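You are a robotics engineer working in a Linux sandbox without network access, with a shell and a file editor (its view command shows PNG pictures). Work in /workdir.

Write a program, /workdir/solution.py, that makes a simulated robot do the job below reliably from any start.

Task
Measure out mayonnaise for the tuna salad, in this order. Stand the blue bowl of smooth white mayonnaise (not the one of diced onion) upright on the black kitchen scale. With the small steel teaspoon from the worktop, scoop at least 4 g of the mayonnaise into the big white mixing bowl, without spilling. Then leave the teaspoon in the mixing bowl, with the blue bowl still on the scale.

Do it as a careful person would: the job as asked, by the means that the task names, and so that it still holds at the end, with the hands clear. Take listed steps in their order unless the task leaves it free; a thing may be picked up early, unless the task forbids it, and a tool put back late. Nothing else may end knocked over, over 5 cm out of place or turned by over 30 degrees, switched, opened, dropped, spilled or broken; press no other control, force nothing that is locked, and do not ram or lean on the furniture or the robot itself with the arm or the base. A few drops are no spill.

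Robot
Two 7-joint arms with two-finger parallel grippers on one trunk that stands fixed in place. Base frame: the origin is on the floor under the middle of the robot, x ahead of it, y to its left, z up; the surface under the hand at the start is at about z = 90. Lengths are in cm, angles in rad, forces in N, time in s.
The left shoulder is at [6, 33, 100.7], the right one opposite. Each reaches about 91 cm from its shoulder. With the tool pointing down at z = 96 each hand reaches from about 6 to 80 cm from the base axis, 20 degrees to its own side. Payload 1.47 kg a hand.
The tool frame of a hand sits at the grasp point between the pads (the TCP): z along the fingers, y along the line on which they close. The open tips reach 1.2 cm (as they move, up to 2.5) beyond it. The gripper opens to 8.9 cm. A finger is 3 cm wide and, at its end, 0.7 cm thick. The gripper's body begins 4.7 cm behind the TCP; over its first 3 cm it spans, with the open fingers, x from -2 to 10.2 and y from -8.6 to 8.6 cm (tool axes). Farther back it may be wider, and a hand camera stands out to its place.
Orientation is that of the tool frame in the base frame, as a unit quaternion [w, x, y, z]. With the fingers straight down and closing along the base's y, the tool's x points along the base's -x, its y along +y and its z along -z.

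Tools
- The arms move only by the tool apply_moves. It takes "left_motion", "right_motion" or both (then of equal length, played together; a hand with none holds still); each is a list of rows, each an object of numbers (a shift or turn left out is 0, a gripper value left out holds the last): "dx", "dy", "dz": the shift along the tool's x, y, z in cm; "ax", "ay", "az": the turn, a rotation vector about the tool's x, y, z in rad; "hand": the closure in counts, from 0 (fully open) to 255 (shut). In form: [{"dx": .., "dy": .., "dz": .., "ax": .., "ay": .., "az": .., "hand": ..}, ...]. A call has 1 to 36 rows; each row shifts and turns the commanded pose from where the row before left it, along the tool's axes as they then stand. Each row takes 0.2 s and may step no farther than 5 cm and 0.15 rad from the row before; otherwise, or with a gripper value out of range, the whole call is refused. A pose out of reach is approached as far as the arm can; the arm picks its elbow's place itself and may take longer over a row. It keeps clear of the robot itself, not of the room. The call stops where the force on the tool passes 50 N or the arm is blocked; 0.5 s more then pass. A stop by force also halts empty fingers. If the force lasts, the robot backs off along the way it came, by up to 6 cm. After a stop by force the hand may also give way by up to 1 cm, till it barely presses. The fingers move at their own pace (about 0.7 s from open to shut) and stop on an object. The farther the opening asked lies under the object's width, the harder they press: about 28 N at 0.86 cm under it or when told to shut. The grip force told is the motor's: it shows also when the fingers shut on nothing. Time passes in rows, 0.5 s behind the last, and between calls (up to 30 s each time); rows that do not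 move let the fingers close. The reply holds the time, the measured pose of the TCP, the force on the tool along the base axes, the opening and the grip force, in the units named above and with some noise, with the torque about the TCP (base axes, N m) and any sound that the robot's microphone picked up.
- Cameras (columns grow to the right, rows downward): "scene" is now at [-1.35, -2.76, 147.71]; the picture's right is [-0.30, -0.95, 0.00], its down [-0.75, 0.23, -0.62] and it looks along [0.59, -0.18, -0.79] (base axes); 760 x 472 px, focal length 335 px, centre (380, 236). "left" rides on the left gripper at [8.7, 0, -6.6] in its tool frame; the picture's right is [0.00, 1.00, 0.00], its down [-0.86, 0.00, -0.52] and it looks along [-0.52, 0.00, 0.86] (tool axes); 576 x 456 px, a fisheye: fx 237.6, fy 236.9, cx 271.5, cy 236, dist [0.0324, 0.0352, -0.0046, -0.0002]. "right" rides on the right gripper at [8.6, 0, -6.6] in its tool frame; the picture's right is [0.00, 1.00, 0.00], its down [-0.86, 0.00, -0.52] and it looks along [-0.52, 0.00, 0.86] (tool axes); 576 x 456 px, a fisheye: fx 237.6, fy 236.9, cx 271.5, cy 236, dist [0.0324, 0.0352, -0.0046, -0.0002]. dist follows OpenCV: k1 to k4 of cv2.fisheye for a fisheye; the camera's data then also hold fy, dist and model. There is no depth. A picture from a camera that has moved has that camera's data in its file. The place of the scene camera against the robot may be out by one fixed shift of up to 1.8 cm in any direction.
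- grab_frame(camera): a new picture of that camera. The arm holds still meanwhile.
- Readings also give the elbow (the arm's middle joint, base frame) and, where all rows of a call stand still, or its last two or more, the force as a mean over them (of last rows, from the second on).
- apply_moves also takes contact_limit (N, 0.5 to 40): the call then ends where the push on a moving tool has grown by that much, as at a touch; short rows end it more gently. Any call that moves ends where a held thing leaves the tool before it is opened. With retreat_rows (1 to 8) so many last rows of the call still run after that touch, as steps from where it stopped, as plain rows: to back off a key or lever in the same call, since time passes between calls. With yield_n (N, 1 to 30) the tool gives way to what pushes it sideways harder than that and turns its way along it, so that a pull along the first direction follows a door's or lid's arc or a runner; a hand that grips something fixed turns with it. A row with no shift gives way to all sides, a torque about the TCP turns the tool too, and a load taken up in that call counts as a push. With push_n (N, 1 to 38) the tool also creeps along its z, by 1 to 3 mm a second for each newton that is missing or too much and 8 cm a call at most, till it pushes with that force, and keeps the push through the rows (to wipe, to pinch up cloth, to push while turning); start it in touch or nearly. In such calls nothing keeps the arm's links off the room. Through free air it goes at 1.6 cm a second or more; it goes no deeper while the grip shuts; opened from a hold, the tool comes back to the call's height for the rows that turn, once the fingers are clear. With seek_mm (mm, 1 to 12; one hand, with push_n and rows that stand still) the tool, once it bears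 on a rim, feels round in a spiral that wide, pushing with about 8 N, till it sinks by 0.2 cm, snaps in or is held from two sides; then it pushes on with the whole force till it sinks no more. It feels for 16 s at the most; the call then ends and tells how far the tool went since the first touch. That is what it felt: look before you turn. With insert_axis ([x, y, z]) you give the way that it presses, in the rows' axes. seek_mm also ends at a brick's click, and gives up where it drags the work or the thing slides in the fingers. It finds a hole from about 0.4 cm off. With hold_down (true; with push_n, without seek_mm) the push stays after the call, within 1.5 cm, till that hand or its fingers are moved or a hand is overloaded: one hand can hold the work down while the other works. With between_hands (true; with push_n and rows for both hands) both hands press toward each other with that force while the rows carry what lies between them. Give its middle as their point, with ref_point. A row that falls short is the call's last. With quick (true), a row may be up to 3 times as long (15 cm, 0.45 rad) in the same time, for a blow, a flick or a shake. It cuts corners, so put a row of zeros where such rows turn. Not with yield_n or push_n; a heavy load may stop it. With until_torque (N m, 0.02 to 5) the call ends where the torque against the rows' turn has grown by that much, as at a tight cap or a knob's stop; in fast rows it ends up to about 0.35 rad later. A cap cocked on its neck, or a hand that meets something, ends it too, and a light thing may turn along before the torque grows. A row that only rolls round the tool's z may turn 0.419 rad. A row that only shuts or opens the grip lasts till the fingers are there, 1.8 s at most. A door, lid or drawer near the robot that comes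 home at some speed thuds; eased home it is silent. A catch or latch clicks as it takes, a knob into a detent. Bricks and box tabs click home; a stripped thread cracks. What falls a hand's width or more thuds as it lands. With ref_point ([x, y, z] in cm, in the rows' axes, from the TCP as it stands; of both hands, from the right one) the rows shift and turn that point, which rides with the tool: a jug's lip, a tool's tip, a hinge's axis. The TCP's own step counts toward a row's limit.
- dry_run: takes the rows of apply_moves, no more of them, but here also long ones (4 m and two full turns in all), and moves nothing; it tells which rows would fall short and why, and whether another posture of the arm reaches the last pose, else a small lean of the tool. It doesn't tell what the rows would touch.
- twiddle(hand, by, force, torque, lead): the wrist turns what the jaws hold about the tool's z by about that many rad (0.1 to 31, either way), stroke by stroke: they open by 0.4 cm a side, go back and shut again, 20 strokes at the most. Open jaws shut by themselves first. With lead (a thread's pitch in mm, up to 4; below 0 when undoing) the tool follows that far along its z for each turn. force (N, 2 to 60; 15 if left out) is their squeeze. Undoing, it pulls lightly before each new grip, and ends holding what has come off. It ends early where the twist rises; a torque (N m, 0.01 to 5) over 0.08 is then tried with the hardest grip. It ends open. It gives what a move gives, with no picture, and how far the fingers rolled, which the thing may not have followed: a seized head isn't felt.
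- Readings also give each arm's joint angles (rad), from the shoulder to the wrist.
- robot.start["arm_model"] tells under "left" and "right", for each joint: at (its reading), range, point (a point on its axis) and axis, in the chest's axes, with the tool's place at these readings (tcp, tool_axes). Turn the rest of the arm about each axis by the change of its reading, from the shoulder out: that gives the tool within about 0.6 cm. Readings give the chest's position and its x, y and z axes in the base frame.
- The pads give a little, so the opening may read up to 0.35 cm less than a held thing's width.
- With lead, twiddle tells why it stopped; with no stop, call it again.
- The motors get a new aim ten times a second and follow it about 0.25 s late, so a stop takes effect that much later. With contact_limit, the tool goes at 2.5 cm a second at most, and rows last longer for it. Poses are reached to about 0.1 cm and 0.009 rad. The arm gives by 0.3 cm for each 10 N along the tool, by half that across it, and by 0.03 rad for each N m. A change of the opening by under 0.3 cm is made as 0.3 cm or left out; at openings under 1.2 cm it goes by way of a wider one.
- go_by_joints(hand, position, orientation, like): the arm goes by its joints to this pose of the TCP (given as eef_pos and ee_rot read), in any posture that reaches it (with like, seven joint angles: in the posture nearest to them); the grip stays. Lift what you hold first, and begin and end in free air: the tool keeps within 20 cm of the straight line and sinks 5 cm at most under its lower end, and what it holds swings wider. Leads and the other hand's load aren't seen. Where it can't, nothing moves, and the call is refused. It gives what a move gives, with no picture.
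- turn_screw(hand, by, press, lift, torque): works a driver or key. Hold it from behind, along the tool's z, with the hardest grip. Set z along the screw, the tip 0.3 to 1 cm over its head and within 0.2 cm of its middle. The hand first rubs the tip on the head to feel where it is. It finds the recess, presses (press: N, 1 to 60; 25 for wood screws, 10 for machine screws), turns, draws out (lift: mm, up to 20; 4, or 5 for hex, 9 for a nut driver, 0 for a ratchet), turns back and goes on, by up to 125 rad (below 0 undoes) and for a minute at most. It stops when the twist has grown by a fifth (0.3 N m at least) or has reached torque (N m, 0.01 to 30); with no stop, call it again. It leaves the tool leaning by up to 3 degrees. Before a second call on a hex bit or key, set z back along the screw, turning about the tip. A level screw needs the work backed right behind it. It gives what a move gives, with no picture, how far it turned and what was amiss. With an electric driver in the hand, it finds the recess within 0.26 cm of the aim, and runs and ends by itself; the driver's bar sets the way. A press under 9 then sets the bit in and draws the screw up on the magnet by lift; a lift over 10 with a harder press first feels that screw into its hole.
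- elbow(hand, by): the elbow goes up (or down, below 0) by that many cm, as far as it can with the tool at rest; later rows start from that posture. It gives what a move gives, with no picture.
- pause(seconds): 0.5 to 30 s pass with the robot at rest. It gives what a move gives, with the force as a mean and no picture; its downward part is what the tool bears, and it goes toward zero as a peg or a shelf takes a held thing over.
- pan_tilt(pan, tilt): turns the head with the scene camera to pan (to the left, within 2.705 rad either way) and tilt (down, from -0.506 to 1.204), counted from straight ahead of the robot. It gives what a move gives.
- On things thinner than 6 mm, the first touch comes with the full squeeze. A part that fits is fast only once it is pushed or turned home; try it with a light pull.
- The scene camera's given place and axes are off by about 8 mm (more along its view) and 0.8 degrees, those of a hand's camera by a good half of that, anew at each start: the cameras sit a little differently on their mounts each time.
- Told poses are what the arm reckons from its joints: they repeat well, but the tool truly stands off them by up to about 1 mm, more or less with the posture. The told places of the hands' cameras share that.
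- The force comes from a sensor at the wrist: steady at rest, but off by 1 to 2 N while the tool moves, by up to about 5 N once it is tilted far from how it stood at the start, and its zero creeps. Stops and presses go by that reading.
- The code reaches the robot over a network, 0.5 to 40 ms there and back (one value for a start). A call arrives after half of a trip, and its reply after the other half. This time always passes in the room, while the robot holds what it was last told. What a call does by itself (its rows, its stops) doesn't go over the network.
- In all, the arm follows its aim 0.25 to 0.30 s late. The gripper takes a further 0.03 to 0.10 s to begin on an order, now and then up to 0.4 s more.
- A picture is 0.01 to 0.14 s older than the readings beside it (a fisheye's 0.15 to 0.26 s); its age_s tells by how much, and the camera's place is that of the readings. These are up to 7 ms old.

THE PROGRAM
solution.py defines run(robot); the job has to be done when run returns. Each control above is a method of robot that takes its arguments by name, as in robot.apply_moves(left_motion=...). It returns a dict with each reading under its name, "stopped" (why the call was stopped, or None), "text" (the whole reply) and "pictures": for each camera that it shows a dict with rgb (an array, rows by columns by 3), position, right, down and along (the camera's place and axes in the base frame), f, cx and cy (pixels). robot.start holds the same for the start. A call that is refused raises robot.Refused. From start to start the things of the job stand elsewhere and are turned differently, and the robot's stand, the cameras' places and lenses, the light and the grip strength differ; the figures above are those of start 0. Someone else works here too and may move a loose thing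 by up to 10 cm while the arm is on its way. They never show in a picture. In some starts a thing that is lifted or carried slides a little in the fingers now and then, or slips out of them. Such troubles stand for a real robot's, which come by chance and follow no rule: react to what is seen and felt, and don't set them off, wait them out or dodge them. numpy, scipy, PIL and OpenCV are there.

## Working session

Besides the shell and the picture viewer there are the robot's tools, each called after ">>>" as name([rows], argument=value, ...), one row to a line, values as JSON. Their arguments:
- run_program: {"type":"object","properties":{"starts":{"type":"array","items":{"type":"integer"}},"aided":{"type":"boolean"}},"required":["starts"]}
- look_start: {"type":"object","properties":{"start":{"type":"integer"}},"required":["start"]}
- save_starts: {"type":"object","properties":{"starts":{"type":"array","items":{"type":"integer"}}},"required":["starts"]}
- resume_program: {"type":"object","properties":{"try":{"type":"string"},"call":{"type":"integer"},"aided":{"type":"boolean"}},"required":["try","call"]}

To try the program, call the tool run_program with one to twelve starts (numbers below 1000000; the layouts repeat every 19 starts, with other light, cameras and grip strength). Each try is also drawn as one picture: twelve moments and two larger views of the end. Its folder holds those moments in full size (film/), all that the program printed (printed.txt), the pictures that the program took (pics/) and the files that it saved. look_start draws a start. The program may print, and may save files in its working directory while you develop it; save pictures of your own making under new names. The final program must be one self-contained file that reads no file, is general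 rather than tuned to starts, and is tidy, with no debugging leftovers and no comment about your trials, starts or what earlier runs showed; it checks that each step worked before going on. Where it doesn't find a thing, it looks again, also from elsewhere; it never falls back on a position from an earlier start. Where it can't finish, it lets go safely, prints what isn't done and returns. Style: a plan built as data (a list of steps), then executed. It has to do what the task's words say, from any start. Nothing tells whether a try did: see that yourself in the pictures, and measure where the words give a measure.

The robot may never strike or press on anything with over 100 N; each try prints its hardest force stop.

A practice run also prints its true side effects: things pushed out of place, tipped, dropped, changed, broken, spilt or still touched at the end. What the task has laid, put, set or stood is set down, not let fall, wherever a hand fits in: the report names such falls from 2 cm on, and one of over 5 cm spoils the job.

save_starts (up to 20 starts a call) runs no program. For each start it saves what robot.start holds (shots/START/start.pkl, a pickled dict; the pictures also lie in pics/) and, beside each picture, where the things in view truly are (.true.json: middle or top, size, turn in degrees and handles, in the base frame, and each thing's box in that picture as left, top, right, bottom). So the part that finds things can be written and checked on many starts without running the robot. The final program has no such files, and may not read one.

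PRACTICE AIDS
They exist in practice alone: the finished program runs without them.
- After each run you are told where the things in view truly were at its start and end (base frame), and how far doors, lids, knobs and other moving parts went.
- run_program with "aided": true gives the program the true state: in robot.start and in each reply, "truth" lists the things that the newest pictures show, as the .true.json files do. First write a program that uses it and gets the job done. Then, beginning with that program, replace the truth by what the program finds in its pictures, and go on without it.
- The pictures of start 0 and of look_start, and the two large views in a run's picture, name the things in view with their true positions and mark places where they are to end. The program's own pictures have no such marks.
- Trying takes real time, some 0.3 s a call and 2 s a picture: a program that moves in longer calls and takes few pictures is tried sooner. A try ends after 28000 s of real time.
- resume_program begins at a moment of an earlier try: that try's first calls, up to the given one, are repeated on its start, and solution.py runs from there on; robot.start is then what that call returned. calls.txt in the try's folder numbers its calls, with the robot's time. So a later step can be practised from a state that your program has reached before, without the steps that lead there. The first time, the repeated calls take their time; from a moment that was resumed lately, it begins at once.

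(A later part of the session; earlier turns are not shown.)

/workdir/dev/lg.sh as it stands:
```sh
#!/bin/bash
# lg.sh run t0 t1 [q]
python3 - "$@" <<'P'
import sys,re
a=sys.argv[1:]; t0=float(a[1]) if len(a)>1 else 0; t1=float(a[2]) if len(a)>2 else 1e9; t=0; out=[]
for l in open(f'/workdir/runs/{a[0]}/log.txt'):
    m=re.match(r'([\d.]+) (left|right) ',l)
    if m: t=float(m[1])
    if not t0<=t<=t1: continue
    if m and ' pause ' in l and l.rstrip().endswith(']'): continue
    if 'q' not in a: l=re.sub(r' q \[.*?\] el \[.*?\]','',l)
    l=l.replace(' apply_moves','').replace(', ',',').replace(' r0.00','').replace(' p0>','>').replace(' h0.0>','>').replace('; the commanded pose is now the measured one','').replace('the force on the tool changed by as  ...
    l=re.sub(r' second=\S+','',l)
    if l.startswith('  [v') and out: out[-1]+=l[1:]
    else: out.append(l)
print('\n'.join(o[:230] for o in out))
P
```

```bash
cd /workdir && cat src/g_bowl.py src/h_spoon.py
```

```text
# ---------------------------------------------------------------------------- the blue bowl

BOWL_LEAN = 30.0
BOWL_LIFT = SCALE_HEIGHT + 0.7


def way_out(heading):
    """The hand's shift for each cm of height, as it comes to the bowl and leaves with it."""
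    return UP - 0.27 * towards(heading)


def bowl_grasp(bowl, heading):
    tool = aim(heading, BOWL_LEAN)
    return bowl.place + 0.25 * tool[:, 2], tool


def best_bowl_heading(arm, bowl, others):
    """The heading at which both fingers go down beside the bowl with most room from its neighbours."""
    def crowding(heading):
        tcp, tool = bowl_grasp(bowl, heading)
        swept = tcp + hand_points(FULL_OPENING) @ tool.T + np.arange(0, 4, 0.25)[:, None, None] * way_out(heading)
        return (sum(max(0.0, 0.6 - clearance(swept, other).min()) ** 2 for other in others)
                + 1e-5 * wrap(heading - arm.outward(bowl.place)) ** 2)

    for heading in sorted(arm.outward(bowl.place) + np.arange(-90, 91, 2), key=crowding):
        tcp, tool = bowl_grasp(bowl, heading)
        if arm.reaches(tcp, tool) and arm.reaches(tcp + 4.5 * way_out(heading), tool):
            log('heading', heading, crowding(heading))  # DEBUG
            return heading
    raise Trouble("the blue bowl is out of reach")


def carrying_way(bowl, grasp, start, goal, others):
    """Shifts of the held bowl from `start` to `goal`: low, and over bare worktop where there is a way."""
    tcp, tool = grasp
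    body = np.vstack([bowl.place + ellipse(radius, radius, 16) - depth * UP
                      for radius, depth in ((2.3, MAYO_HEIGHT), (3.2, 3.5), (3.8, 2.2), (MAYO_RADIUS, 0.5))])
    carried = np.vstack([body, tcp + hand_points(8.3) @ tool.T])

    def laid_out(corner):
        shifts = np.vstack([np.linspace(start, corner, 9), np.linspace(corner, goal, 13)[1:]])
        points = carried + shifts[:, None]
        overhang = np.zeros(len(shifts))
        rise = np.zeros(len(shifts))
        for other in others:
            within = apart(points, other.place) < other.radius + (0.8 if other.radius > 8 else -0.1)
            rise = np.maximum(rise, np.where(within, other.place[2] + 0.5 - points[..., 2], 0).max(axis=1))
            overhang += np.clip(other.radius + 3.5 - apart(bowl.place + shifts, other.place), 0, 3.5)
        shifts[:, 2] += ndimage.maximum_filter1d(rise, 3)
        lengths = apart(shifts[1:], shifts[:-1])
        return (lengths * (1 + 1.5 * overhang[1:] + 3 * rise[1:])).sum(), shifts

    corners = plan_grid((2 * start + goal) / 3, 12.0, 1.5).reshape(-1, 3)
    return min((laid_out(corner) for corner in corners), key=lambda way: way[0])[1]


def bowl_still_there(kitchen, tolerance):
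    before = kitchen.things[BLUE_BOWL]
    bowl = kitchen.spot(BLUE_BOWL, kitchen.bowl_arm.look(), before.place, 3.0)
    if not bowl or apart(bowl.place, before.place) > tolerance:
        raise Trouble("the blue bowl is no longer where it was")
    return bowl


def grip_bowl(kitchen):
    """Takes the blue bowl across its rim; returns the hand's heading and the dishes round it."""
    arm = kitchen.bowl_arm
    bowl, view = kitchen.locate(BLUE_BOWL)
    dishes = find_dishes([view, *arm.look_from_both_sides(bowl.place)], bowl.place, 14.0)
    mixing, _ = kitchen.locate(MIXING_BOWL, 32.0)
    others = [mixing] + [dish for dish in dishes if apart(dish.place, bowl.place) > MAYO_RADIUS
                         and apart(dish.place, mixing.place) > MIXING_RADIUS]
    for d in others: log('   dish', d.place - at_height(bowl.place, 90), d.radius, d.heading)  # DEBUG
    heading = best_bowl_heading(arm, bowl, others)
    tcp, tool = bowl_grasp(bowl, heading)
    arm.travel(tcp + 4.5 * way_out(heading), tool)
    tcp, tool = bowl_grasp(bowl_still_there(kitchen, 1.5), heading)
    try:
        if arm.feel((tcp + 3.5 * way_out(heading), tool), (tcp, tool), limit=4) and arm.tcp[2] > tcp[2] + 0.6:
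            raise Trouble("a finger met something beside the blue bowl")
        bowl_still_there(kitchen, 0.8)
        arm.take(BLUE_BOWL, (7.7, 8.7))
    except Trouble:
        arm.move((arm.tcp + 4.5 * way_out(heading), tool), speed=5.0)
        raise
    return heading, others


def carry_bowl_over_pan(kitchen, heading, others):
    arm = kitchen.bowl_arm
    bowl, tcp, tool = kitchen.things[BLUE_BOWL], arm.tcp, aim(heading, BOWL_LEAN)
    lift = max(0.7, WORKTOP + BOWL_LIFT + MAYO_HEIGHT - bowl.place[2])
    try:
        arm.move((tcp + lift * way_out(heading), tool), speed=3.0)
        for _ in range(3):
            goal = at_height(pan_middle(kitchen) - bowl.place, lift)
            if apart(arm.tcp - tcp, goal) < 1.5:
                break
            way = carrying_way(bowl, (tcp, tool), at_height(arm.tcp - tcp, lift), goal, others)
            log('way', way[::4].round(1))  # DEBUG
            arm.move(*[(tcp + shift, tool) for shift in way], speed=10.0)
            kitchen.spot_again(SCALE, arm.look())
    finally:
        kitchen.things[BLUE_BOWL] = Thing(bowl.place + arm.tcp - tcp, radius=MAYO_RADIUS)


def set_bowl_down(arm):
    arm.feel((at_height(arm.tcp, WORKTOP + MAYO_HEIGHT - 1.0), arm.tool), limit=3.5, speed=1.0)
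    arm.release(FULL_OPENING)
    arm.move((arm.tcp - 5 * arm.tool[:, 2] + UP, arm.tool), speed=6.0)


def pan_middle(kitchen):
    return kitchen.things[SCALE].points((PAN_OFFSET, 0, 0))


def bowl_seen_on_pan(kitchen, view):
    """Whether the view shows the blue rim, level and round its filling, over the middle of the pan; weighs it if so."""
    bowl = kitchen.spot(BLUE_BOWL, view, pan_middle(kitchen), 11.0)
    if not bowl or apart(bowl.place, pan_middle(kitchen)) > 3.0:
        return False
    kitchen.weigh(view)
    return True


def bowl_stands_on_scale(kitchen):
    kitchen.spoon_arm.park()
    return bowl_seen_on_pan(kitchen, kitchen.locate(SCALE)[1])


def stand_bowl_on_scale(kitchen):
    try:
        carry_bowl_over_pan(kitchen, *grip_bowl(kitchen))
    finally:
        if kitchen.bowl_arm.held:
            set_bowl_down(kitchen.bowl_arm)


# ---------------------------------------------------------------------------- picking up the teaspoon

SPOON_LEAN, SPOON_OPENING = 45.0, 2.0
STEADY_ROLL = 9.0  # a handle that is pinched more aslant than this rolls over between the pads


class Surroundings:
    """A plan of the worktop round the spoon: how far each place is from other things and from the edge."""

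    def __init__(self, kitchen, views):
        self.cell, spoon = 0.5, kitchen.things[SPOON]
        self.grid = plan_grid(at_height(spoon.place, WORKTOP), 60.0, self.cell)
        seen = np.array([view.sample(view.seen, self.grid) > 0.9 for view in views])
        bare = (seen & np.array([view.sample(view.foreign(), self.grid) < 0.65 for view in views])).any(axis=0)
        for point in spoon.points(handle_point(np.arange(-7.0, 7.0))):
            bare |= apart(self.grid, point) < 2.2
        bare = ndimage.binary_opening(ndimage.binary_closing(bare), iterations=2) & (kitchen.surface(self.grid, 0) == WORKTOP)
        worktop = np.zeros(bare.shape, np.uint8)
        if bare.any():
            cv2.fillConvexPoly(worktop, cv2.convexHull(cv2.findNonZero(bare.astype(np.uint8))), 1)
        strange = (worktop > 0) & seen.any(axis=0) & ~bare & (kitchen.surface(self.grid, 3.0) == WORKTOP)
        self.from_strange = ndimage.distance_transform_edt(~ndimage.binary_opening(strange, iterations=4)) * self.cell
        self.from_anything = ndimage.distance_transform_edt(bare) * self.cell

    def room_at(self, points):
        """The distance from points to the nearest thing other than the scale and the two bowls."""
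        cells = (points - self.grid[0, 0])[..., :2] / self.cell
        return ndimage.map_coordinates(self.from_strange, cells.T, order=1, mode="nearest")

    def free_spot(self, near, shoulder):
        """The nearest place in easy reach where the spoon can be turned right round, or None."""
        awkward = np.maximum(np.abs(apart(self.grid, shoulder) - 52) - 7, 0)
        best = peak(np.minimum(self.from_anything, 11.5) - 0.1 * apart(self.grid, near) - 0.5 * awkward)
        return self.grid[best] if self.from_anything[best] > 7 and awkward[best] < 6 else None


@dataclass
class Pinch:
    """A way to take the handle: where along it, with what lean, and whether the camera faces away from the head."""
    along: float
    lean: float
    flip: float = 0.0

    def plan(self, kitchen):
        """The tool's pose with the pads as far down beside the handle as the ground allows, and how far that is."""
        spoon = kitchen.things[SPOON]
        roll = np.radians(spoon.roll) if abs(spoon.roll) > STEADY_ROLL else 0.0
        tool = Rotation.from_rotvec(roll * spoon.axes[0]).as_matrix() @ aim(spoon.heading + self.flip, self.lean)
        fingers = np.vstack(finger_parts(0.8) + finger_parts(SPOON_OPENING)) @ tool.T
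        tcp = spoon.points(handle_point(self.along)) - fingers[fingers[:, 2] < fingers[:, 2].min() + 0.01].mean(axis=0)
        depth = min(1.1, ((tcp + fingers)[:, 2] - kitchen.surface(tcp + fingers, 0.4)).min() - 0.08)
        return tcp - depth * UP, tool, depth

    def possible(self, kitchen, surroundings):
        arm, (tcp, tool, depth) = kitchen.spoon_arm, self.plan(kitchen)
        hand = tcp + hand_points(SPOON_OPENING) @ tool.T
        return (depth > 0.45 and (hand[:, 2] > kitchen.surface(hand, 0.8)).all()
                and ((hand[:, 2] > WORKTOP + 8) | (surroundings.room_at(hand) > 1.5)).all()
                and arm.reaches(tcp, tool) and arm.reaches(tcp + 3.5 * UP, tool))


def spoon_still_there(kitchen):
    spoon = refit_spoon(kitchen.spoon_arm.look(), kitchen.things[SPOON])
    log('refit', spoon, spoon and spoon.roll, dbg())  # DEBUG
    if not spoon:
        raise Trouble("the teaspoon is no longer where it was")
    kitchen.things[SPOON] = spoon
    return spoon


def hover_over_spoon(kitchen, pinch):
    tcp, tool, _ = pinch.plan(kitchen)
    kitchen.spoon_arm.grip(SPOON_OPENING)
    kitchen.spoon_arm.travel(tcp + 3.5 * UP, tool)
    return spoon_still_there(kitchen)


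def pinch_spoon(kitchen, pinch):
    arm, (tcp, tool, depth) = kitchen.spoon_arm, pinch.plan(kitchen)
    log('pinch', pinch, depth)  # DEBUG
    if arm.feel((tcp + 2 * UP, tool), (tcp, tool), limit=4) and arm.tcp[2] > tcp[2] + depth - 0.3:
        raise Trouble("a finger met something beside the teaspoon")
    spoon = spoon_still_there(kitchen)
    arm.take(SPOON, (0.45, 1.2))
    arm.hold = Hold.of(replace(spoon, roll=spoon.roll * (abs(spoon.roll) > STEADY_ROLL)), *arm.pose)


def clear_height(kitchen, tcp, tool):
    """The least height for this pose at which the hand and the spoon in it stay well above everything."""
    arm = kitchen.spoon_arm
    body = np.vstack([hand_points(arm.opening), arm.hold.in_tool(SPOON_OUTLINE[0] - 0.8 * UP)]) @ tool.T
    return (kitchen.surface(tcp + body, 1.5) + 1.2 - body[:, 2]).max()


def carry_spoon(kitchen, head_place, heading):
    """Takes the spoon, level, to a place, no higher than is needed to clear what stands in between."""
    arm = kitchen.spoon_arm
    (start, start_tool), (goal, goal_tool) = arm.pose, arm.hold.pose(head_place, heading)
    twist = Rotation.from_matrix(start_tool.T @ goal_tool).as_rotvec()
    height = max(clear_height(kitchen, start + share * (goal - start), start_tool @ Rotation.from_rotvec(share * twist).as_matrix())
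                 for share in np.linspace(0, 1, 25))
    arm.move((at_height(start, max(height, start[2])), start_tool), (at_height(goal, max(height, goal[2])), goal_tool),
             (goal, goal_tool), speed=10.0)


def lay_spoon_down(arm, height):
    arm.feel((at_height(arm.tcp, height), arm.tool), limit=2.5, speed=1.5)
    arm.release(SPOON_OPENING)
    arm.move((arm.tcp - 4 * arm.tool[:, 2], arm.tool), speed=5.0)


def lay_spoon_below(kitchen):
    """Lays the spoon on whatever is under it."""
    arm = kitchen.spoon_arm
    underside = arm.hold.lying(*arm.pose).points([(-6.9, 0, -0.8), (0, 0, 0.2), (HEAD_OFFSET, 0, -0.8), (6.9, 0, 0)])
    lay_spoon_down(arm, arm.tcp[2] - (underside[:, 2] - kitchen.surface(underside, 0)).min())


def room_to_turn(kitchen, views):
    """The spoon's surroundings and a free spot in them; looks ahead of the arm as well if these views show none."""
    arm = kitchen.spoon_arm
    for aside in (None, -8, 10):
        if aside is not None:
            views = views + arm.look_from_both_sides(arm.shoulder + (48, aside, 0))
        surroundings = Surroundings(kitchen, views)
        spot = surroundings.free_spot(kitchen.things[SPOON].place, arm.shoulder)
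        if spot is not None:
            return surroundings, spot + 2.2 * UP
    raise Trouble("there is no room to turn the teaspoon")


def turn_spoon(kitchen, surroundings, spot):
    """Lays the spoon flat under the free spot, with its handle toward the arm."""
    arm, spoon = kitchen.spoon_arm, kitchen.things[SPOON]
    flips = (0, 180) if abs(wrap(spoon.heading - arm.outward(spoon.place))) < 135 else (180, 0)
    pinches = (Pinch(along, lean + (-spoon.pitch if flip else spoon.pitch), flip)
               for along, lean, flip in product((-1.5, -3.0, 0.0, -4.5), (0, 10, -10, 20, -20, 35), flips))
    pinch = next((pinch for pinch in pinches if pinch.possible(kitchen, surroundings)), None)
    if pinch is None:
        raise Trouble("the fingers cannot get at the teaspoon")
    outward = arm.outward(spot)
    wrist = [wrap(heading + pinch.flip - outward) for heading in (spoon.heading, outward - (45 if pinch.flip else 25))]
    turning = [(Thing(spot, heading).points(SPOON_HEAD), heading) for heading in outward - pinch.flip + np.linspace(*wrist, 6)]
    log('turn spoon', pinch, spot, wrist)  # DEBUG
    hover_over_spoon(kitchen, pinch)
    pinch_spoon(kitchen, pinch)
    try:
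        carry_spoon(kitchen, *turning[0])
        arm.move(*[arm.hold.pose(*place) for place in turning], speed=8.0)
    finally:
        if arm.held:
            lay_spoon_below(kitchen)


def pick_up_spoon(kitchen):
    """Takes the end of the handle, the fingers slanting along it; turns the spoon first if it lies badly for that."""
    arm = kitchen.spoon_arm
    kitchen.bowl_arm.park()
    arm.grip(FULL_OPENING)
    spoon, views = kitchen.locate_spoon()
    pinch = Pinch(-4.0, min(SPOON_LEAN + spoon.pitch, FLATTEST_LEAN - 3))
    if (abs(wrap(spoon.heading - arm.outward(spoon.place))) < 100 and spoon.pitch < 16
            and pinch.possible(kitchen, Surroundings(kitchen, views))
            and abs(hover_over_spoon(kitchen, pinch).roll) < STEADY_ROLL):
        pinch_spoon(kitchen, pinch)
        kitchen.spoon_in_use = True
        arm.move((arm.tcp + 3 * UP, arm.tool), speed=6.0)
    else:
        turn_spoon(kitchen, *room_to_turn(kitchen, views))


def spoon_in_hand(kitchen):
    if kitchen.spoon_arm.held:
        kitchen.spoon_arm.look()
    return kitchen.spoon_arm.held == SPOON
```

```bash
cd /workdir && cat src/i_scoop.py src/z_plan.py dev/debug.py
```

```text
# ---------------------------------------------------------------------------- scooping

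GRAMS_WANTED = 4
GRAMS_SPARE = 3  # for what stays on the spoon and for the display's rounding
DOLLOP_WANTED = 8.5  # square cm
CARRY_HEIGHT = WORKTOP + MIXING_HEIGHT + 2.5
SWIVEL = -21.0  # off the arm's line, which keeps the wrist away from its stop and its straight posture
# The spoon's head through the blue bowl: cm forward of its middle, cm over its rim, degrees of dip.
SCOOP_STROKE = ((-1.4, 3.0, 55), (-1.4, 0.5, 55), (-1.3, -1.8, 55), (0.3, -2.2, 30), (0.5, -0.6, 15), (0.4, 1.8, 0))


def scoop_stroke(kitchen):
    arm, bowl = kitchen.spoon_arm, kitchen.things[BLUE_BOWL]
    heading = arm.outward(bowl.place) + SWIVEL
    return [arm.hold.pose(bowl.place + forward * towards(heading) + over * UP, heading, dip)
            for forward, over, dip in SCOOP_STROKE]


def look_into_blue_bowl(kitchen):
    if not bowl_seen_on_pan(kitchen, kitchen.spoon_arm.look()):
        raise Setback("the blue bowl is no longer on the middle of the scale")


def fill_spoon(kitchen):
    """Draws the spoon through the mayonnaise, lifts it well clear, and reads the scale."""
    arm, bowl = kitchen.spoon_arm, kitchen.things[BLUE_BOWL]
    heading = arm.outward(bowl.place) + SWIVEL
    carry_spoon(kitchen, bowl.place - 7.5 * towards(heading) + 2.5 * UP, heading)
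    look_into_blue_bowl(kitchen)
    arm.move(scoop_stroke(kitchen)[0], speed=12.0)
    look_into_blue_bowl(kitchen)
    stroke = scoop_stroke(kitchen)
    kitchen.spoon_loaded = True
    if arm.feel(*stroke, limit=4, speed=2.0, turn_rate=17.0):
        arm.move((arm.tcp + 4.5 * UP, arm.tool), stroke[-1], speed=3.0, turn_rate=17.0)
    for swivel in (0, -25, 10):
        carry_spoon(kitchen, at_height(kitchen.things[BLUE_BOWL].place, CARRY_HEIGHT), heading + swivel)
        if kitchen.weigh(arm.look()):
            break


def carry_spoon_over_mixing_bowl(kitchen):
    arm = kitchen.spoon_arm
    for _ in range(3):
        place = kitchen.things[MIXING_BOWL].place
        outward = arm.outward(place)
        carry_spoon(kitchen, at_height(place - 4 * towards(outward), CARRY_HEIGHT), outward + SWIVEL)
        mixing = kitchen.spot_again(MIXING_BOWL, arm.look())
        if not mixing:
            arm.park()
            kitchen.locate(MIXING_BOWL, 32.0)
            kitchen.bowl_arm.park()
        elif apart(mixing.place, place) < 2.5:
            return mixing
    raise Trouble("the mixing bowl is no longer where it was")


def tipping_poses(kitchen, mixing):
    """From level to just past upright in the mixing bowl, by a half turn of the wrist that the arm can make."""
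    arm = kitchen.spoon_arm
    outward = arm.outward(mixing.place)
    dip = arm.hold.lean - np.clip(100 - arm.hold.lean, SPOON_LEAN, FLATTEST_LEAN)
    for short, swivel in product((2.3, 4.0, 5.5), (SWIVEL, SWIVEL / 2)):
        spot = mixing.place - short * towards(outward) + 1.2 * towards(outward + 90)
        poses = [arm.hold.pose(at_height(spot, CARRY_HEIGHT - 4.3 * share), outward + swivel, dip * share, -180 * share)
                 for share in np.linspace(0, 1, 10)]
        poses = [(at_height(tcp, max(tcp[2], clear_height(kitchen, tcp, tool))), tool) for tcp, tool in poses]
        if arm.would_reach(poses):
            log('tipping', short, swivel)  # DEBUG
            return poses
    raise Trouble("the mixing bowl is out of reach")


def look_at_dollop(kitchen, view):
    kitchen.spot_again(MIXING_BOWL, view)
    kitchen.dollop, kitchen.spoon_loaded = dollop_area(view, kitchen.things[MIXING_BOWL]), False
    log('dollop', kitchen.dollop); DEBUG.clear()  # DEBUG


def empty_spoon(kitchen):
    """Shakes the mayonnaise off the upright spoon and looks at what lies below."""
    arm = kitchen.spoon_arm
    mixing = carry_spoon_over_mixing_bowl(kitchen)
    poses = tipping_poses(kitchen, mixing)
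    arm.move(*poses, speed=10.0)
    up, down = (dict(zip(("dx", "dy", "dz"), map(float, rise * arm.tool[2]))) for rise in (14, -14))
    for _ in range(2):
        arm.play([up, down] * 10 + [{}] * 2, quick=True)
    aside = 4.5 * towards(arm.outward(mixing.place) - 120)
    arm.move(*poses[-2::-1], (poses[0][0] + aside, poses[0][1]), speed=10.0)
    look_at_dollop(kitchen, arm.look())


def scoop_mayonnaise(kitchen):
    arm = kitchen.spoon_arm
    if not arm.held:
        raise Setback("the teaspoon has to be picked up again")
    kitchen.bowl_arm.park()
    try:
        if not kitchen.spoon_loaded:
            fill_spoon(kitchen)
        empty_spoon(kitchen)
    finally:
        if kitchen.spoon_loaded and not arm.held:
            look_at_dollop(kitchen, arm.look_down_on(kitchen.things[MIXING_BOWL].place))


def enough_scooped(kitchen):
    """The scale and the dollop's size both say so, or one of them by a wide margin."""
    shares = kitchen.grams_taken / (GRAMS_WANTED + GRAMS_SPARE), kitchen.dollop / DOLLOP_WANTED
    return not kitchen.spoon_loaded and (min(shares) >= 1 or max(shares) >= 2.5)


def leave_spoon(kitchen):
    """Rests the spoon's head on the mixing bowl's bottom, its handle close over the wall, and lets go."""
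    arm = kitchen.spoon_arm
    if not arm.held:
        raise Setback("the teaspoon has to be picked up again")
    mixing = carry_spoon_over_mixing_bowl(kitchen)
    heading = arm.outward(mixing.place)
    head_place = at_height(mixing.place + 2.2 * towards(heading - 15), WORKTOP + MIXING_FLOOR + 0.8)
    tcp, tool = arm.hold.pose(head_place, heading, 26.0)
    arm.move((tcp + 6 * UP - 1.5 * towards(heading), tool), (tcp + 2.5 * UP, tool), speed=8.0)
    arm.look()
    tcp, tool = arm.hold.pose(head_place, heading, 26.0)
    arm.move((tcp + 2 * UP, tool), speed=8.0)
    lay_spoon_down(arm, tcp[2])


def spoon_lies_in_mixing_bowl(kitchen):
    if kitchen.spoon_arm.held:
        return False
    kitchen.spoon_arm.rise()
    kitchen.spoon_arm.grip(FULL_OPENING)
    spoon, views = kitchen.locate_spoon()
    mixing = kitchen.spot_again(MIXING_BOWL, views[0])
    return mixing is not None and clearance(spoon.points(SPOON_HEAD), mixing) < -3


# ---------------------------------------------------------------------------- the plan

@dataclass
class Step:
    """`action` is repeated, `attempts` times at the most, until `check` finds the goal reached."""
    goal: str
    action: Callable
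    check: Callable
    attempts: int


PLAN = [
    Step("find the scale, both bowls and the teaspoon", survey, all_found, 2),
    Step("stand the blue bowl on the scale", stand_bowl_on_scale, bowl_stands_on_scale, 7),
    Step("pick up the teaspoon", pick_up_spoon, spoon_in_hand, 10),
    Step("scoop at least 4 g of mayonnaise into the mixing bowl", scoop_mayonnaise, enough_scooped, 10),
    Step("leave the teaspoon in the mixing bowl", leave_spoon, spoon_lies_in_mixing_bowl, 4),
    Step("have the blue bowl still on the scale", stand_bowl_on_scale, bowl_stands_on_scale, 3),
]


def execute(plan, kitchen):
    """Works through the plan, from its top again after a setback; returns the steps that are not done."""
    index, attempts = 0, Counter()
    while index < len(plan) and attempts[index] <= plan[index].attempts:
        step, following = plan[index], index
        try:
            if step.check(kitchen):
                index += 1
                continue
            if attempts[index] < step.attempts:
                step.action(kitchen)
        except Trouble as trouble:
            print(f"While trying to {step.goal}: {trouble}.")
            log('TROUBLE', trouble)  # DEBUG
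            kitchen.robot.grab_frame(camera='scene')  # DEBUG
            if 'not found' in str(trouble): break  # DEBUG
            following = 0 if isinstance(trouble, Setback) else index
        attempts[index] += 1
        index = following
    return plan[index:]


def clear_hands(kitchen):
    """Sets down whatever is still held and takes both hands aside."""
    for arm in kitchen.arms:
        try:
            if arm.held == BLUE_BOWL:
                set_bowl_down(arm)
            elif arm.held == SPOON:
                lay_spoon_below(kitchen)
            arm.park()
        except Trouble as trouble:
            print(f"While clearing the {arm.side} hand: {trouble}.")


def run(robot):
    kitchen = Kitchen(robot)
    not_done = execute(PLAN, kitchen)
    clear_hands(kitchen)
    if not_done:
        print("Not done: " + "; ".join(step.goal for step in not_done) + ".")
    else:
        print(f"Done: {kitchen.grams_taken} g by the scale, covering {kitchen.dollop:.0f} square cm of the mixing bowl.")
DEBUG={}
def dbg():
    s=' '.join(f'{k}={float(v):.3f}' for k,v in DEBUG.items() if np.ndim(v)==0); DEBUG.clear(); return s
def log(*a):
    f=lambda v: np.round(v,2).tolist() if isinstance(v,(np.ndarray,float,np.floating)) else (f'<{np.round(v.place,2).tolist()} h{v.heading:.1f} p{v.pitch:.0f}>' if isinstance(v,Thing) else v)
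    open('log.txt','a').write(' '.join(str(f(v)) for v in a)+'\n')
def keep(view,name,n=[0]):
    n[0]+=1
    import pickle
    pickle.dump({k:(v.astype(np.uint8) if k in('rgb','seen') else v) for k,v in view.__dict__.items() if k not in('grey','warmth','edges')},open(f'v{n[0]:03d}_{name}.pkl','wb'))
    log(f'  [v{n[0]:03d}_{name}]')
```

```bash
cd /workdir && ls runs/018_start17 | head -80 | tr '\n' ' '; dev/lg.sh 018_start17 200 420 q | cut -c1-210 | head -70
```

```text
calls.txt film film.png log.txt pics printed.txt solution.py v001_right.pkl v002_right.pkl v003_right.pkl v004_right.pkl v005_right.pkl v006_right.pkl v007_right.pkl v008_right.pkl v009_right.pkl v010_left.pkl v011_left.pkl v012_left.pkl v013_left.pkl v014_left.pkl v015_left.pkl v016_left.pkl v017_left.pkl v018_left.pkl v019_left.pkl v020_left.pkl v021_left.pkl v022_left.pkl v023_left.pkl v024_left.pkl v025_right.pkl v026_left.pkl v027_left.pkl v028_left.pkl v029_left.pkl v030_left.pkl v031_left.pkl v032_left.pkl v033_left.pkl v034_left.pkl v035_left.pkl v036_left.pkl v037_left.pkl v038_left.pkl v039_left.pkl v040_left.pkl v041_left.pkl v042_left.pkl v043_left.pkl v044_left.pkl v045_left.pkl v046_left.pkl v047_left.pkl v048_left.pkl v049_left.pkl v050_left.pkl v051_left.pkl v052_left.pkl v053_left.pkl v054_left.pkl v055_left.pkl v056_left.pkl v057_left.pkl v058_left.pkl v059_left.pkl v060_left.pkl v061_left.pkl v062_left.pkl v063_left.pkl v064_left.pkl v065_left.pkl v066_left.pkl v067_left.pkl v068_left.pkl v069_left.pkl v070_left.pkl 201.3 L[50.49,-19.14,105.67] F [-0.8,-0.1,-0.9] w 8.83 q [-1.33,-0.62,1.92,1.61,0.89,0.78,-0.52] el [6.0,14.0,123.0] [v027_left]
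204.1 L[36.45,-28.49,105.59] F [-0.4,-0.3,-0.9] w 8.83 q [-1.1,-0.61,1.94,1.6,0.86,0.78,-0.5] el [2.0,14.0,124.0] [v028_left]
find spoon <[48.95,-36.8,91.96] h55.3 p-16> like=0.467 next=0.193 rank=0.000 pitch=-15.544 z=91.964
212.2 L[46.17,34.4,105.58] F [-1.4,-0.6,0.1] w 8.83 q [-0.61,-0.8,0.5,2.6,0.64,0.73,-0.48] el [-7.0,21.0,125.0] [v029_left]
215.0 L[43.37,18.53,105.66] F [-1.1,-0.3,-0.5] w 8.83 q [-0.32,-0.85,0.57,2.59,0.75,0.78,-0.55] el [-11.0,24.0,123.0] [v030_left]
TROUBLE the fingers cannot get at the teaspoon
216.8 L[43.38,18.57,105.67] F [-1.0,-0.3,-0.3] w 8.83 q [-0.32,-0.85,0.57,2.59,0.75,0.78,-0.55] el [-11.0,24.0,123.0]
220.4 L[46.23,-32.57,105.67] F [-0.8,-0.1,-0.7] w 8.83 q [-1.59,-0.82,2.2,1.12,0.84,0.9,-0.37] el [11.0,10.0,119.0] [v031_left]
222.8 L[51.25,-24.55,105.73] F [-0.9,-0.4,-0.7] w 8.83 q [-1.54,-0.7,2.11,1.36,0.84,0.83,-0.43] el [10.0,12.0,121.0] [v032_left]
225.6 L[36.71,-33.39,105.53] F [-0.7,-0.3,-0.7] w 8.83 q [-1.32,-0.68,2.16,1.37,0.8,0.81,-0.42] el [5.0,12.0,122.0] [v033_left]
find spoon <[48.7,-36.92,91.67] h56.4 p-4> like=0.400 next=0.168 rank=0.000 pitch=-3.993 z=91.670
233.6 L[46.0,34.52,105.61] F [-1.3,-0.7,0.0] w 8.83 q [-0.52,-0.78,0.43,2.62,0.54,0.69,-0.4] el [-8.0,23.0,125.0] [v034_left]
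236.4 L[43.31,18.58,105.69] F [-1.0,-0.4,-0.2] w 8.83 q [-0.23,-0.82,0.51,2.6,0.66,0.74,-0.48] el [-11.0,26.0,124.0] [v035_left]
TROUBLE the fingers cannot get at the teaspoon
238.3 L[43.33,18.6,105.73] F [-0.9,-0.5,-0.2] w 8.83 q [-0.23,-0.82,0.51,2.6,0.66,0.74,-0.48] el [-11.0,26.0,124.0]
241.7 L[46.01,-32.32,105.72] F [-0.5,-0.3,-0.7] w 8.83 q [-1.62,-0.76,2.3,1.16,0.73,0.85,-0.34] el [11.0,10.0,119.0] [v036_left]
244.1 L[51.01,-24.41,105.59] F [-0.6,-0.4,-0.7] w 8.83 q [-1.6,-0.63,2.25,1.39,0.7,0.78,-0.38] el [11.0,13.0,123.0] [v037_left]
246.8 L[36.69,-33.29,105.72] F [-0.6,-0.2,-0.8] w 8.83 q [-1.4,-0.61,2.3,1.39,0.66,0.76,-0.35] el [6.0,13.0,123.0] [v038_left]
find spoon <[48.81,-36.96,91.15] h57.1 p-2> like=0.414 next=0.170 rank=0.000 pitch=-2.118 z=91.145
255.3 L[45.98,34.44,105.45] F [-1.1,-0.8,-0.3] w 8.83 q [-0.37,-0.74,0.3,2.63,0.4,0.64,-0.3] el [-8.0,26.0,126.0] [v039_left]
257.9 L[43.43,18.61,105.61] F [-1.1,-0.6,-0.3] w 8.83 q [-0.09,-0.77,0.41,2.62,0.51,0.67,-0.37] el [-11.0,29.0,125.0] [v040_left]
TROUBLE the fingers cannot get at the teaspoon
259.8 L[43.45,18.64,105.57] F [-0.9,-0.5,-0.3] w 8.83 q [-0.09,-0.77,0.41,2.62,0.51,0.67,-0.37] el [-11.0,29.0,125.0]
263.3 L[45.91,-32.4,105.68] F [-0.5,-0.3,-0.5] w 8.83 q [0.5,0.78,0.88,1.15,-0.78,0.87,0.36] el [24.0,18.0,119.0] [v041_left]
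265.9 L[51.18,-24.37,105.62] F [-0.6,-0.3,-0.7] w 8.83 q [0.25,0.64,0.93,1.38,-0.74,0.78,0.39] el [24.0,24.0,122.0] [v042_left]
268.7 L[36.58,-33.32,105.59] F [-0.6,-0.4,-0.8] w 8.83 q [0.47,0.66,0.96,1.38,-0.78,0.8,0.41] el [22.0,20.0,122.0] [v043_left]
find spoon <[48.81,-36.9,91.37] h57.1 p-4> like=0.386 next=0.241 rank=0.000 pitch=-3.982 z=91.369
276.9 L[45.98,34.42,105.61] F [-1.1,-0.5,-0.1] w 8.83 q [-0.3,-0.73,0.24,2.64,0.31,0.63,-0.23] el [-9.0,27.0,126.0] [v044_left]
279.5 L[43.26,18.65,105.61] F [-1.1,-0.2,-0.1] w 8.83 q [-0.01,-0.76,0.34,2.63,0.44,0.65,-0.32] el [-10.0,31.0,125.0] [v045_left]
TROUBLE the fingers cannot get at the teaspoon
281.4 L[43.28,18.69,105.61] F [-1.1,-0.3,-0.1] w 8.83 q [-0.01,-0.76,0.34,2.63,0.44,0.65,-0.32] el [-10.0,31.0,125.0]
284.7 L[45.99,-32.46,105.38] F [-0.5,-0.5,-0.8] w 8.83 q [0.54,0.77,0.82,1.14,-0.73,0.87,0.33] el [24.0,18.0,119.0] [v046_left]
287.1 L[51.08,-24.4,105.58] F [-0.7,-0.4,-0.8] w 8.83 q [0.27,0.62,0.88,1.4,-0.69,0.76,0.38] el [24.0,24.0,123.0] [v047_left]
289.9 L[36.57,-33.26,105.63] F [-0.5,-0.1,-0.4] w 8.83 q [0.5,0.63,0.9,1.39,-0.71,0.78,0.38] el [22.0,20.0,122.0] [v048_left]
find spoon <[48.84,-36.84,91.37] h56.8 p-3> like=0.380 next=0.264 rank=0.000 pitch=-3.361 z=91.370
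298.2 L[45.92,34.49,105.55] F [-1.3,-0.5,0.1] w 8.83 q [-0.29,-0.73,0.23,2.64,0.3,0.62,-0.23] el [-9.0,27.0,126.0] [v049_left]
301.0 L[43.4,18.63,105.59] F [-0.9,-0.3,-0.3] w 8.83 q [0.01,-0.74,0.32,2.63,0.4,0.64,-0.29] el [-10.0,32.0,126.0] [v050_left]
TROUBLE the fingers cannot get at the teaspoon
302.9 L[43.41,18.67,105.59] F [-0.9,-0.5,-0.3] w 8.83 q [0.01,-0.74,0.32,2.63,0.4,0.64,-0.29] el [-10.0,32.0,126.0]
306.2 L[45.83,-32.61,105.67] F [-0.8,-0.2,-0.6] w 8.83 q [0.55,0.75,0.79,1.14,-0.69,0.85,0.32] el [23.0,18.0,119.0] [v051_left]
308.6 L[51.11,-24.45,105.6] F [-0.7,-0.3,-0.8] w 8.83 q [0.3,0.61,0.84,1.4,-0.66,0.75,0.36] el [24.0,23.0,123.0] [v052_left]
311.6 L[36.63,-33.3,105.6] F [-0.4,-0.3,-0.8] w 8.83 q [0.52,0.62,0.87,1.39,-0.68,0.76,0.37] el [21.0,20.0,123.0] [v053_left]
find spoon <[48.79,-36.99,91.22] h56.7 p-3> like=0.416 next=0.174 rank=0.000 pitch=-3.359 z=91.220
319.5 L[45.98,34.45,105.83] F [-1.3,-0.7,0.3] w 8.83 q [-0.25,-0.72,0.2,2.63,0.25,0.62,-0.18] el [-9.0,28.0,126.0] [v054_left]
322.3 L[43.33,18.58,105.55] F [-0.9,-0.5,-0.3] w 8.83 q [0.04,-0.74,0.3,2.63,0.37,0.64,-0.27] el [-10.0,32.0,126.0] [v055_left]
TROUBLE the fingers cannot get at the teaspoon
324.1 L[43.33,18.62,105.55] F [-1.0,-0.6,-0.2] w 8.83 q [0.04,-0.74,0.3,2.63,0.38,0.64,-0.28] el [-10.0,32.0,126.0]
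327.7 L[46.03,-32.43,105.67] F [-0.4,-0.3,-0.4] w 8.83 q [0.57,0.74,0.75,1.15,-0.65,0.84,0.3] el [23.0,18.0,120.0] [v056_left]
330.1 L[51.11,-24.35,105.56] F [-0.6,-0.3,-0.6] w 8.83 q [0.32,0.59,0.8,1.4,-0.62,0.74,0.34] el [23.0,23.0,123.0] [v057_left]
333.0 L[36.63,-33.28,105.68] F [-0.4,-0.1,-0.7] w 8.83 q [0.54,0.61,0.84,1.39,-0.65,0.76,0.35] el [21.0,20.0,123.0] [v058_left]
find spoon <[48.82,-36.93,91.37] h57.1 p-3> like=0.401 next=0.215 rank=0.000 pitch=-3.364 z=91.370
341.3 L[45.69,34.48,105.55] F [-0.9,-0.8,0.3] w 8.83 q [-0.22,-0.73,0.17,2.65,0.21,0.62,-0.15] el [-9.0,29.0,126.0] [v059_left]
343.9 L[43.29,18.67,105.6] F [-0.8,-0.4,-0.5] w 8.83 q [0.09,-0.74,0.25,2.64,0.32,0.63,-0.24] el [-10.0,33.0,126.0] [v060_left]
TROUBLE the fingers cannot get at the teaspoon
345.8 L[43.29,18.71,105.6] F [-0.9,-0.5,-0.4] w 8.83 q [0.09,-0.74,0.25,2.64,0.32,0.63,-0.24] el [-10.0,33.0,126.0]
349.3 L[46.21,-32.44,105.71] F [-0.6,-0.3,-0.4] w 8.83 q [0.59,0.73,0.72,1.14,-0.63,0.83,0.29] el [23.0,18.0,120.0] [v061_left]
351.8 L[51.07,-24.37,105.57] F [-0.6,-0.4,-0.7] w 8.83 q [0.37,0.56,0.73,1.41,-0.56,0.71,0.31] el [22.0,23.0,123.0] [v062_left]
354.6 L[36.67,-33.34,105.7] F [-0.3,-0.1,-0.7] w 8.83 q [0.56,0.59,0.8,1.39,-0.62,0.74,0.35] el [20.0,20.0,123.0] [v063_left]
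find spoon <[48.81,-36.93,91.27] h57.3 p-3> like=0.416 next=0.198 rank=0.000 pitch=-3.005 z=91.266
362.6 L[46.17,34.39,105.78] F [-0.9,-0.7,0.2] w 8.83 q [-0.19,-0.71,0.14,2.63,0.17,0.62,-0.14] el [-9.0,30.0,126.0] [v064_left]
365.2 L[43.42,18.59,105.61] F [-0.8,-0.5,-0.4] w 8.83 q [0.12,-0.73,0.23,2.64,0.29,0.62,-0.21] el [-10.0,34.0,126.0] [v065_left]
TROUBLE the fingers cannot get at the teaspoon
367.1 L[43.37,18.65,105.61] F [-0.8,-0.4,-0.4] w 8.83 q [0.12,-0.73,0.23,2.64,0.29,0.62,-0.21] el [-10.0,34.0,126.0]
370.6 L[46.28,-32.39,105.71] F [-0.4,-0.2,-0.4] w 8.83 q [0.61,0.72,0.67,1.14,-0.57,0.82,0.27] el [22.0,18.0,120.0] [v066_left]
373.0 L[51.02,-24.37,105.59] F [-0.5,-0.3,-0.4] w 8.83 q [0.38,0.56,0.71,1.41,-0.55,0.71,0.3] el [22.0,23.0,124.0] [v067_left]
375.9 L[36.64,-33.26,105.62] F [-0.2,-0.1,-0.7] w 8.83 q [0.59,0.57,0.75,1.4,-0.58,0.73,0.32] el [20.0,19.0,123.0] [v068_left]
find spoon <[48.82,-36.95,91.3] h56.8 p-3> like=0.411 next=0.152 rank=0.000 pitch=-3.371 z=91.295
384.1 L[46.11,34.46,105.48] F [-1.0,-0.7,0.1] w 8.83 q [-0.13,-0.71,0.09,2.64,0.12,0.6,-0.09] el [-9.0,31.0,126.0] [v069_left]
386.9 L[43.35,18.6,105.54] F [-0.8,-0.3,-0.4] w 8.83 q [0.17,-0.72,0.19,2.64,0.23,0.61,-0.17] el [-9.0,35.0,126.0] [v070_left]
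TROUBLE the fingers cannot get at the teaspoon
```

```bash
cd /workdir && grep -n -A22 '^tipping' runs/018_start8/log.txt | cut -c1-250;  grep -n -A12 '^tipping' runs/018_start0/log.txt | cut -c1-250 | head -24
```

```text
156:tipping 2.3 -21.0
157-150.6 left apply_moves [44.05, -6.8, 107.06] F [-0.8, 0.0, 0.1] w 0.83 q [-0.55, -0.5, 1.08, 2.23, 1.5, 0.85, 1.62] el [-2.0, 23.0, 128.0]  
158-155.6 left apply_moves [43.99, -6.87, 107.13] F [-0.7, -0.3, -0.1] w 0.83 q [-0.52, -0.47, 1.06, 2.24, 1.48, 0.82, 1.62] el [-1.0, 24.0, 128.0]  
159-157.3 left apply_moves [43.52, -7.93, 118.97] F [-3.5, -2.6, -8.3] w 0.0 q [-0.5, -0.54, 0.92, 2.03, 1.32, 1.0, 1.85] el [-3.0, 23.0, 128.0] stopped in row 7 (left hand): the held thing left the tool; the commanded pose is now the measured one 
160-159.5 left apply_moves [43.63, -7.77, 118.84] F [-0.8, -0.1, 0.4] w 8.9 q [-0.5, -0.54, 0.92, 2.03, 1.32, 0.99, 1.85] el [-3.0, 23.0, 127.0]  
161-165.0 left apply_moves [42.94, -8.62, 105.75] F [-1.0, 0.4, -0.2] w 8.9 q [-0.03, -0.21, 0.84, 2.18, 0.33, 0.49, -0.23] el [4.0, 29.0, 130.0]  
162-166.1 left pause [42.95, -8.62, 105.77] F [-1.1, 0.3, -0.3] w 8.9 q [-0.03, -0.21, 0.84, 2.18, 0.33, 0.49, -0.23] el [4.0, 29.0, 130.0]  
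163-  [v025_left]
164-spot mixing bowl <[45.95, -13.05, 100.0] h0.0 p0> score=0.617 second=0.203 edge=2.559
165-dollop 13.18
166-TROUBLE the teaspoon slipped out of the fingers
167-166.9 left apply_moves [42.95, -8.62, 105.77] F [-1.2, 0.5, -0.3] w 8.9 q [-0.03, -0.21, 0.84, 2.18, 0.33, 0.49, -0.23] el [4.0, 29.0, 130.0]  
168-167.8 left apply_moves [41.08, -6.79, 105.62] F [-1.0, 0.3, -0.2] w 8.9 q [0.04, -0.3, 0.76, 2.25, 0.44, 0.53, -0.32] el [1.0, 30.0, 130.0]  
169-168.9 left pause [41.09, -6.81, 105.62] F [-1.0, 0.3, -0.2] w 8.9 q [0.04, -0.3, 0.76, 2.25, 0.44, 0.53, -0.32] el [1.0, 30.0, 130.0]  
170-  [v026_left]
171-170.2 left apply_moves [44.38, 1.84, 105.67] F [-1.0, 0.0, -0.4] w 8.9 q [0.02, -0.42, 0.62, 2.36, 0.48, 0.56, -0.35] el [-2.0, 30.0, 129.0]  
172-171.2 left pause [44.37, 1.8, 105.66] F [-0.8, 0.1, -0.4] w 8.9 q [0.02, -0.42, 0.62, 2.36, 0.48, 0.56, -0.35] el [-2.0, 30.0, 129.0]  
173-  [v027_left]
174-173.0 left apply_moves [32.22, -9.17, 105.62] F [-0.5, 0.5, -0.2] w 8.9 q [0.23, -0.46, 0.73, 2.35, 0.58, 0.57, -0.41] el [-4.0, 32.0, 129.0]  
175-174.0 left pause [32.25, -9.14, 105.61] F [-0.6, 0.5, -0.2] w 8.9 q [0.23, -0.46, 0.73, 2.35, 0.58, 0.57, -0.41] el [-4.0, 32.0, 129.0]  
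176-  [v028_left]
177-find spoon <[44.94, -14.08, 92.31] h75.9 p-11> like=0.416 next=0.179 rank=0.000 pitch=-11.062 z=92.306
178-spot mixing bowl <[45.95, -13.05, 100.0] h0.0 p0> score=0.666 second=0.224 edge=2.437
127:tipping 2.3 -21.0
128-119.1 left apply_moves [44.25, -16.34, 106.87] F [0.2, 0.0, -0.3] w 0.82 q [0.57, 0.05, 0.3, 2.02, 1.13, 0.4, 1.75] el [11.0, 28.0, 130.0]  
129-124.5 left apply_moves [44.24, -16.26, 106.92] F [0.0, 0.4, -0.4] w 0.79 q [0.55, 0.04, 0.32, 2.03, 1.13, 0.4, 1.75] el [10.0, 28.0, 130.0]  
130-129.9 left apply_moves [44.21, -16.26, 106.93] F [0.0, 0.1, -0.5] w 0.73 q [0.54, 0.04, 0.33, 2.03, 1.13, 0.4, 1.75] el [10.0, 28.0, 130.0]  
131-136.5 left apply_moves [38.83, -11.77, 104.98] F [-0.1, 0.3, -0.6] w 0.73 q [0.59, -0.15, 0.29, 2.24, 0.9, 0.45, -1.13] el [6.0, 31.0, 130.0]  
132-137.5 left pause [38.87, -11.77, 105.0] F [-0.1, 0.3, -0.4] w 0.73 q [0.59, -0.15, 0.29, 2.24, 0.9, 0.45, -1.13] el [6.0, 31.0, 130.0]  
133-  [v020_left]
134-   hold [-1.8, 2.0, -1.2, 0.0, 0.06] 0.33 0.0 [3.19, 0.25, 7.27] 47.46
135-spot mixing bowl <[45.7, -22.85, 100.0] h0.0 p0> score=0.768 second=0.305 edge=2.693
136-dollop 2.47
137-141.4 left apply_moves [37.0, 14.72, 102.93] F [0.0, 0.3, -0.3] w 0.0 q [0.42, -0.88, -0.09, 2.84, 0.77, 0.65, -1.2] el [-11.0, 41.0, 123.0] stopped in row 17 (left hand): the held thing left the tool; the commanded pose is now the measured one 
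138-143.0 left apply_moves [36.99, 14.71, 102.91] F [0.0, 0.1, -0.2] w 8.88 q [0.42, -0.88, -0.09, 2.84, 0.77, 0.65, -1.2] el [-11.0, 41.0, 123.0]  
139-TROUBLE the teaspoon slipped out of the fingers
--
204:tipping 2.3 -21.0
205-209.0 left apply_moves [44.39, -16.97, 107.26] F [0.1, 0.4, -0.1] w 0.82 q [0.28, 0.09, 0.6, 1.96, 0.69, 0.45, 2.16] el [12.0, 28.0, 130.0]  
206-214.8 left apply_moves [44.4, -16.94, 107.05] F [-0.1, 0.3, -0.1] w 0.79 q [0.37, 0.08, 0.51, 1.96, 0.71, 0.45, 2.14] el [12.0, 28.0, 129.0]  
207-220.0 left apply_moves [44.39, -16.88, 107.17] F [0.2, 0.5, -0.2] w 0.73 q [0.43, 0.08, 0.45, 1.96, 0.74, 0.45, 2.12] el [11.0, 28.0, 129.0]  
208-227.4 left apply_moves [38.7, -11.46, 104.42] F [0.2, 0.3, 0.0] w 0.69 q [0.53, -0.17, 0.37, 2.29, 1.29, 0.39, -1.48] el [5.0, 31.0, 130.0]  
209-228.4 left pause [38.69, -11.47, 104.42] F [0.1, 0.4, -0.1] w 0.69 q [0.53, -0.17, 0.37, 2.29, 1.29, 0.39, -1.48] el [5.0, 31.0, 130.0]  
210-  [v032_left]
211-   hold [-1.8, 6.0, 0.3, 0.05, -0.09] 0.33 0.0 [2.61, 0.22, 7.7] 59.23
212-spot mixing bowl <[45.65, -22.85, 100.0] h0.0 p0> score=0.774 second=0.311 edge=2.613
213-dollop 9.49
```

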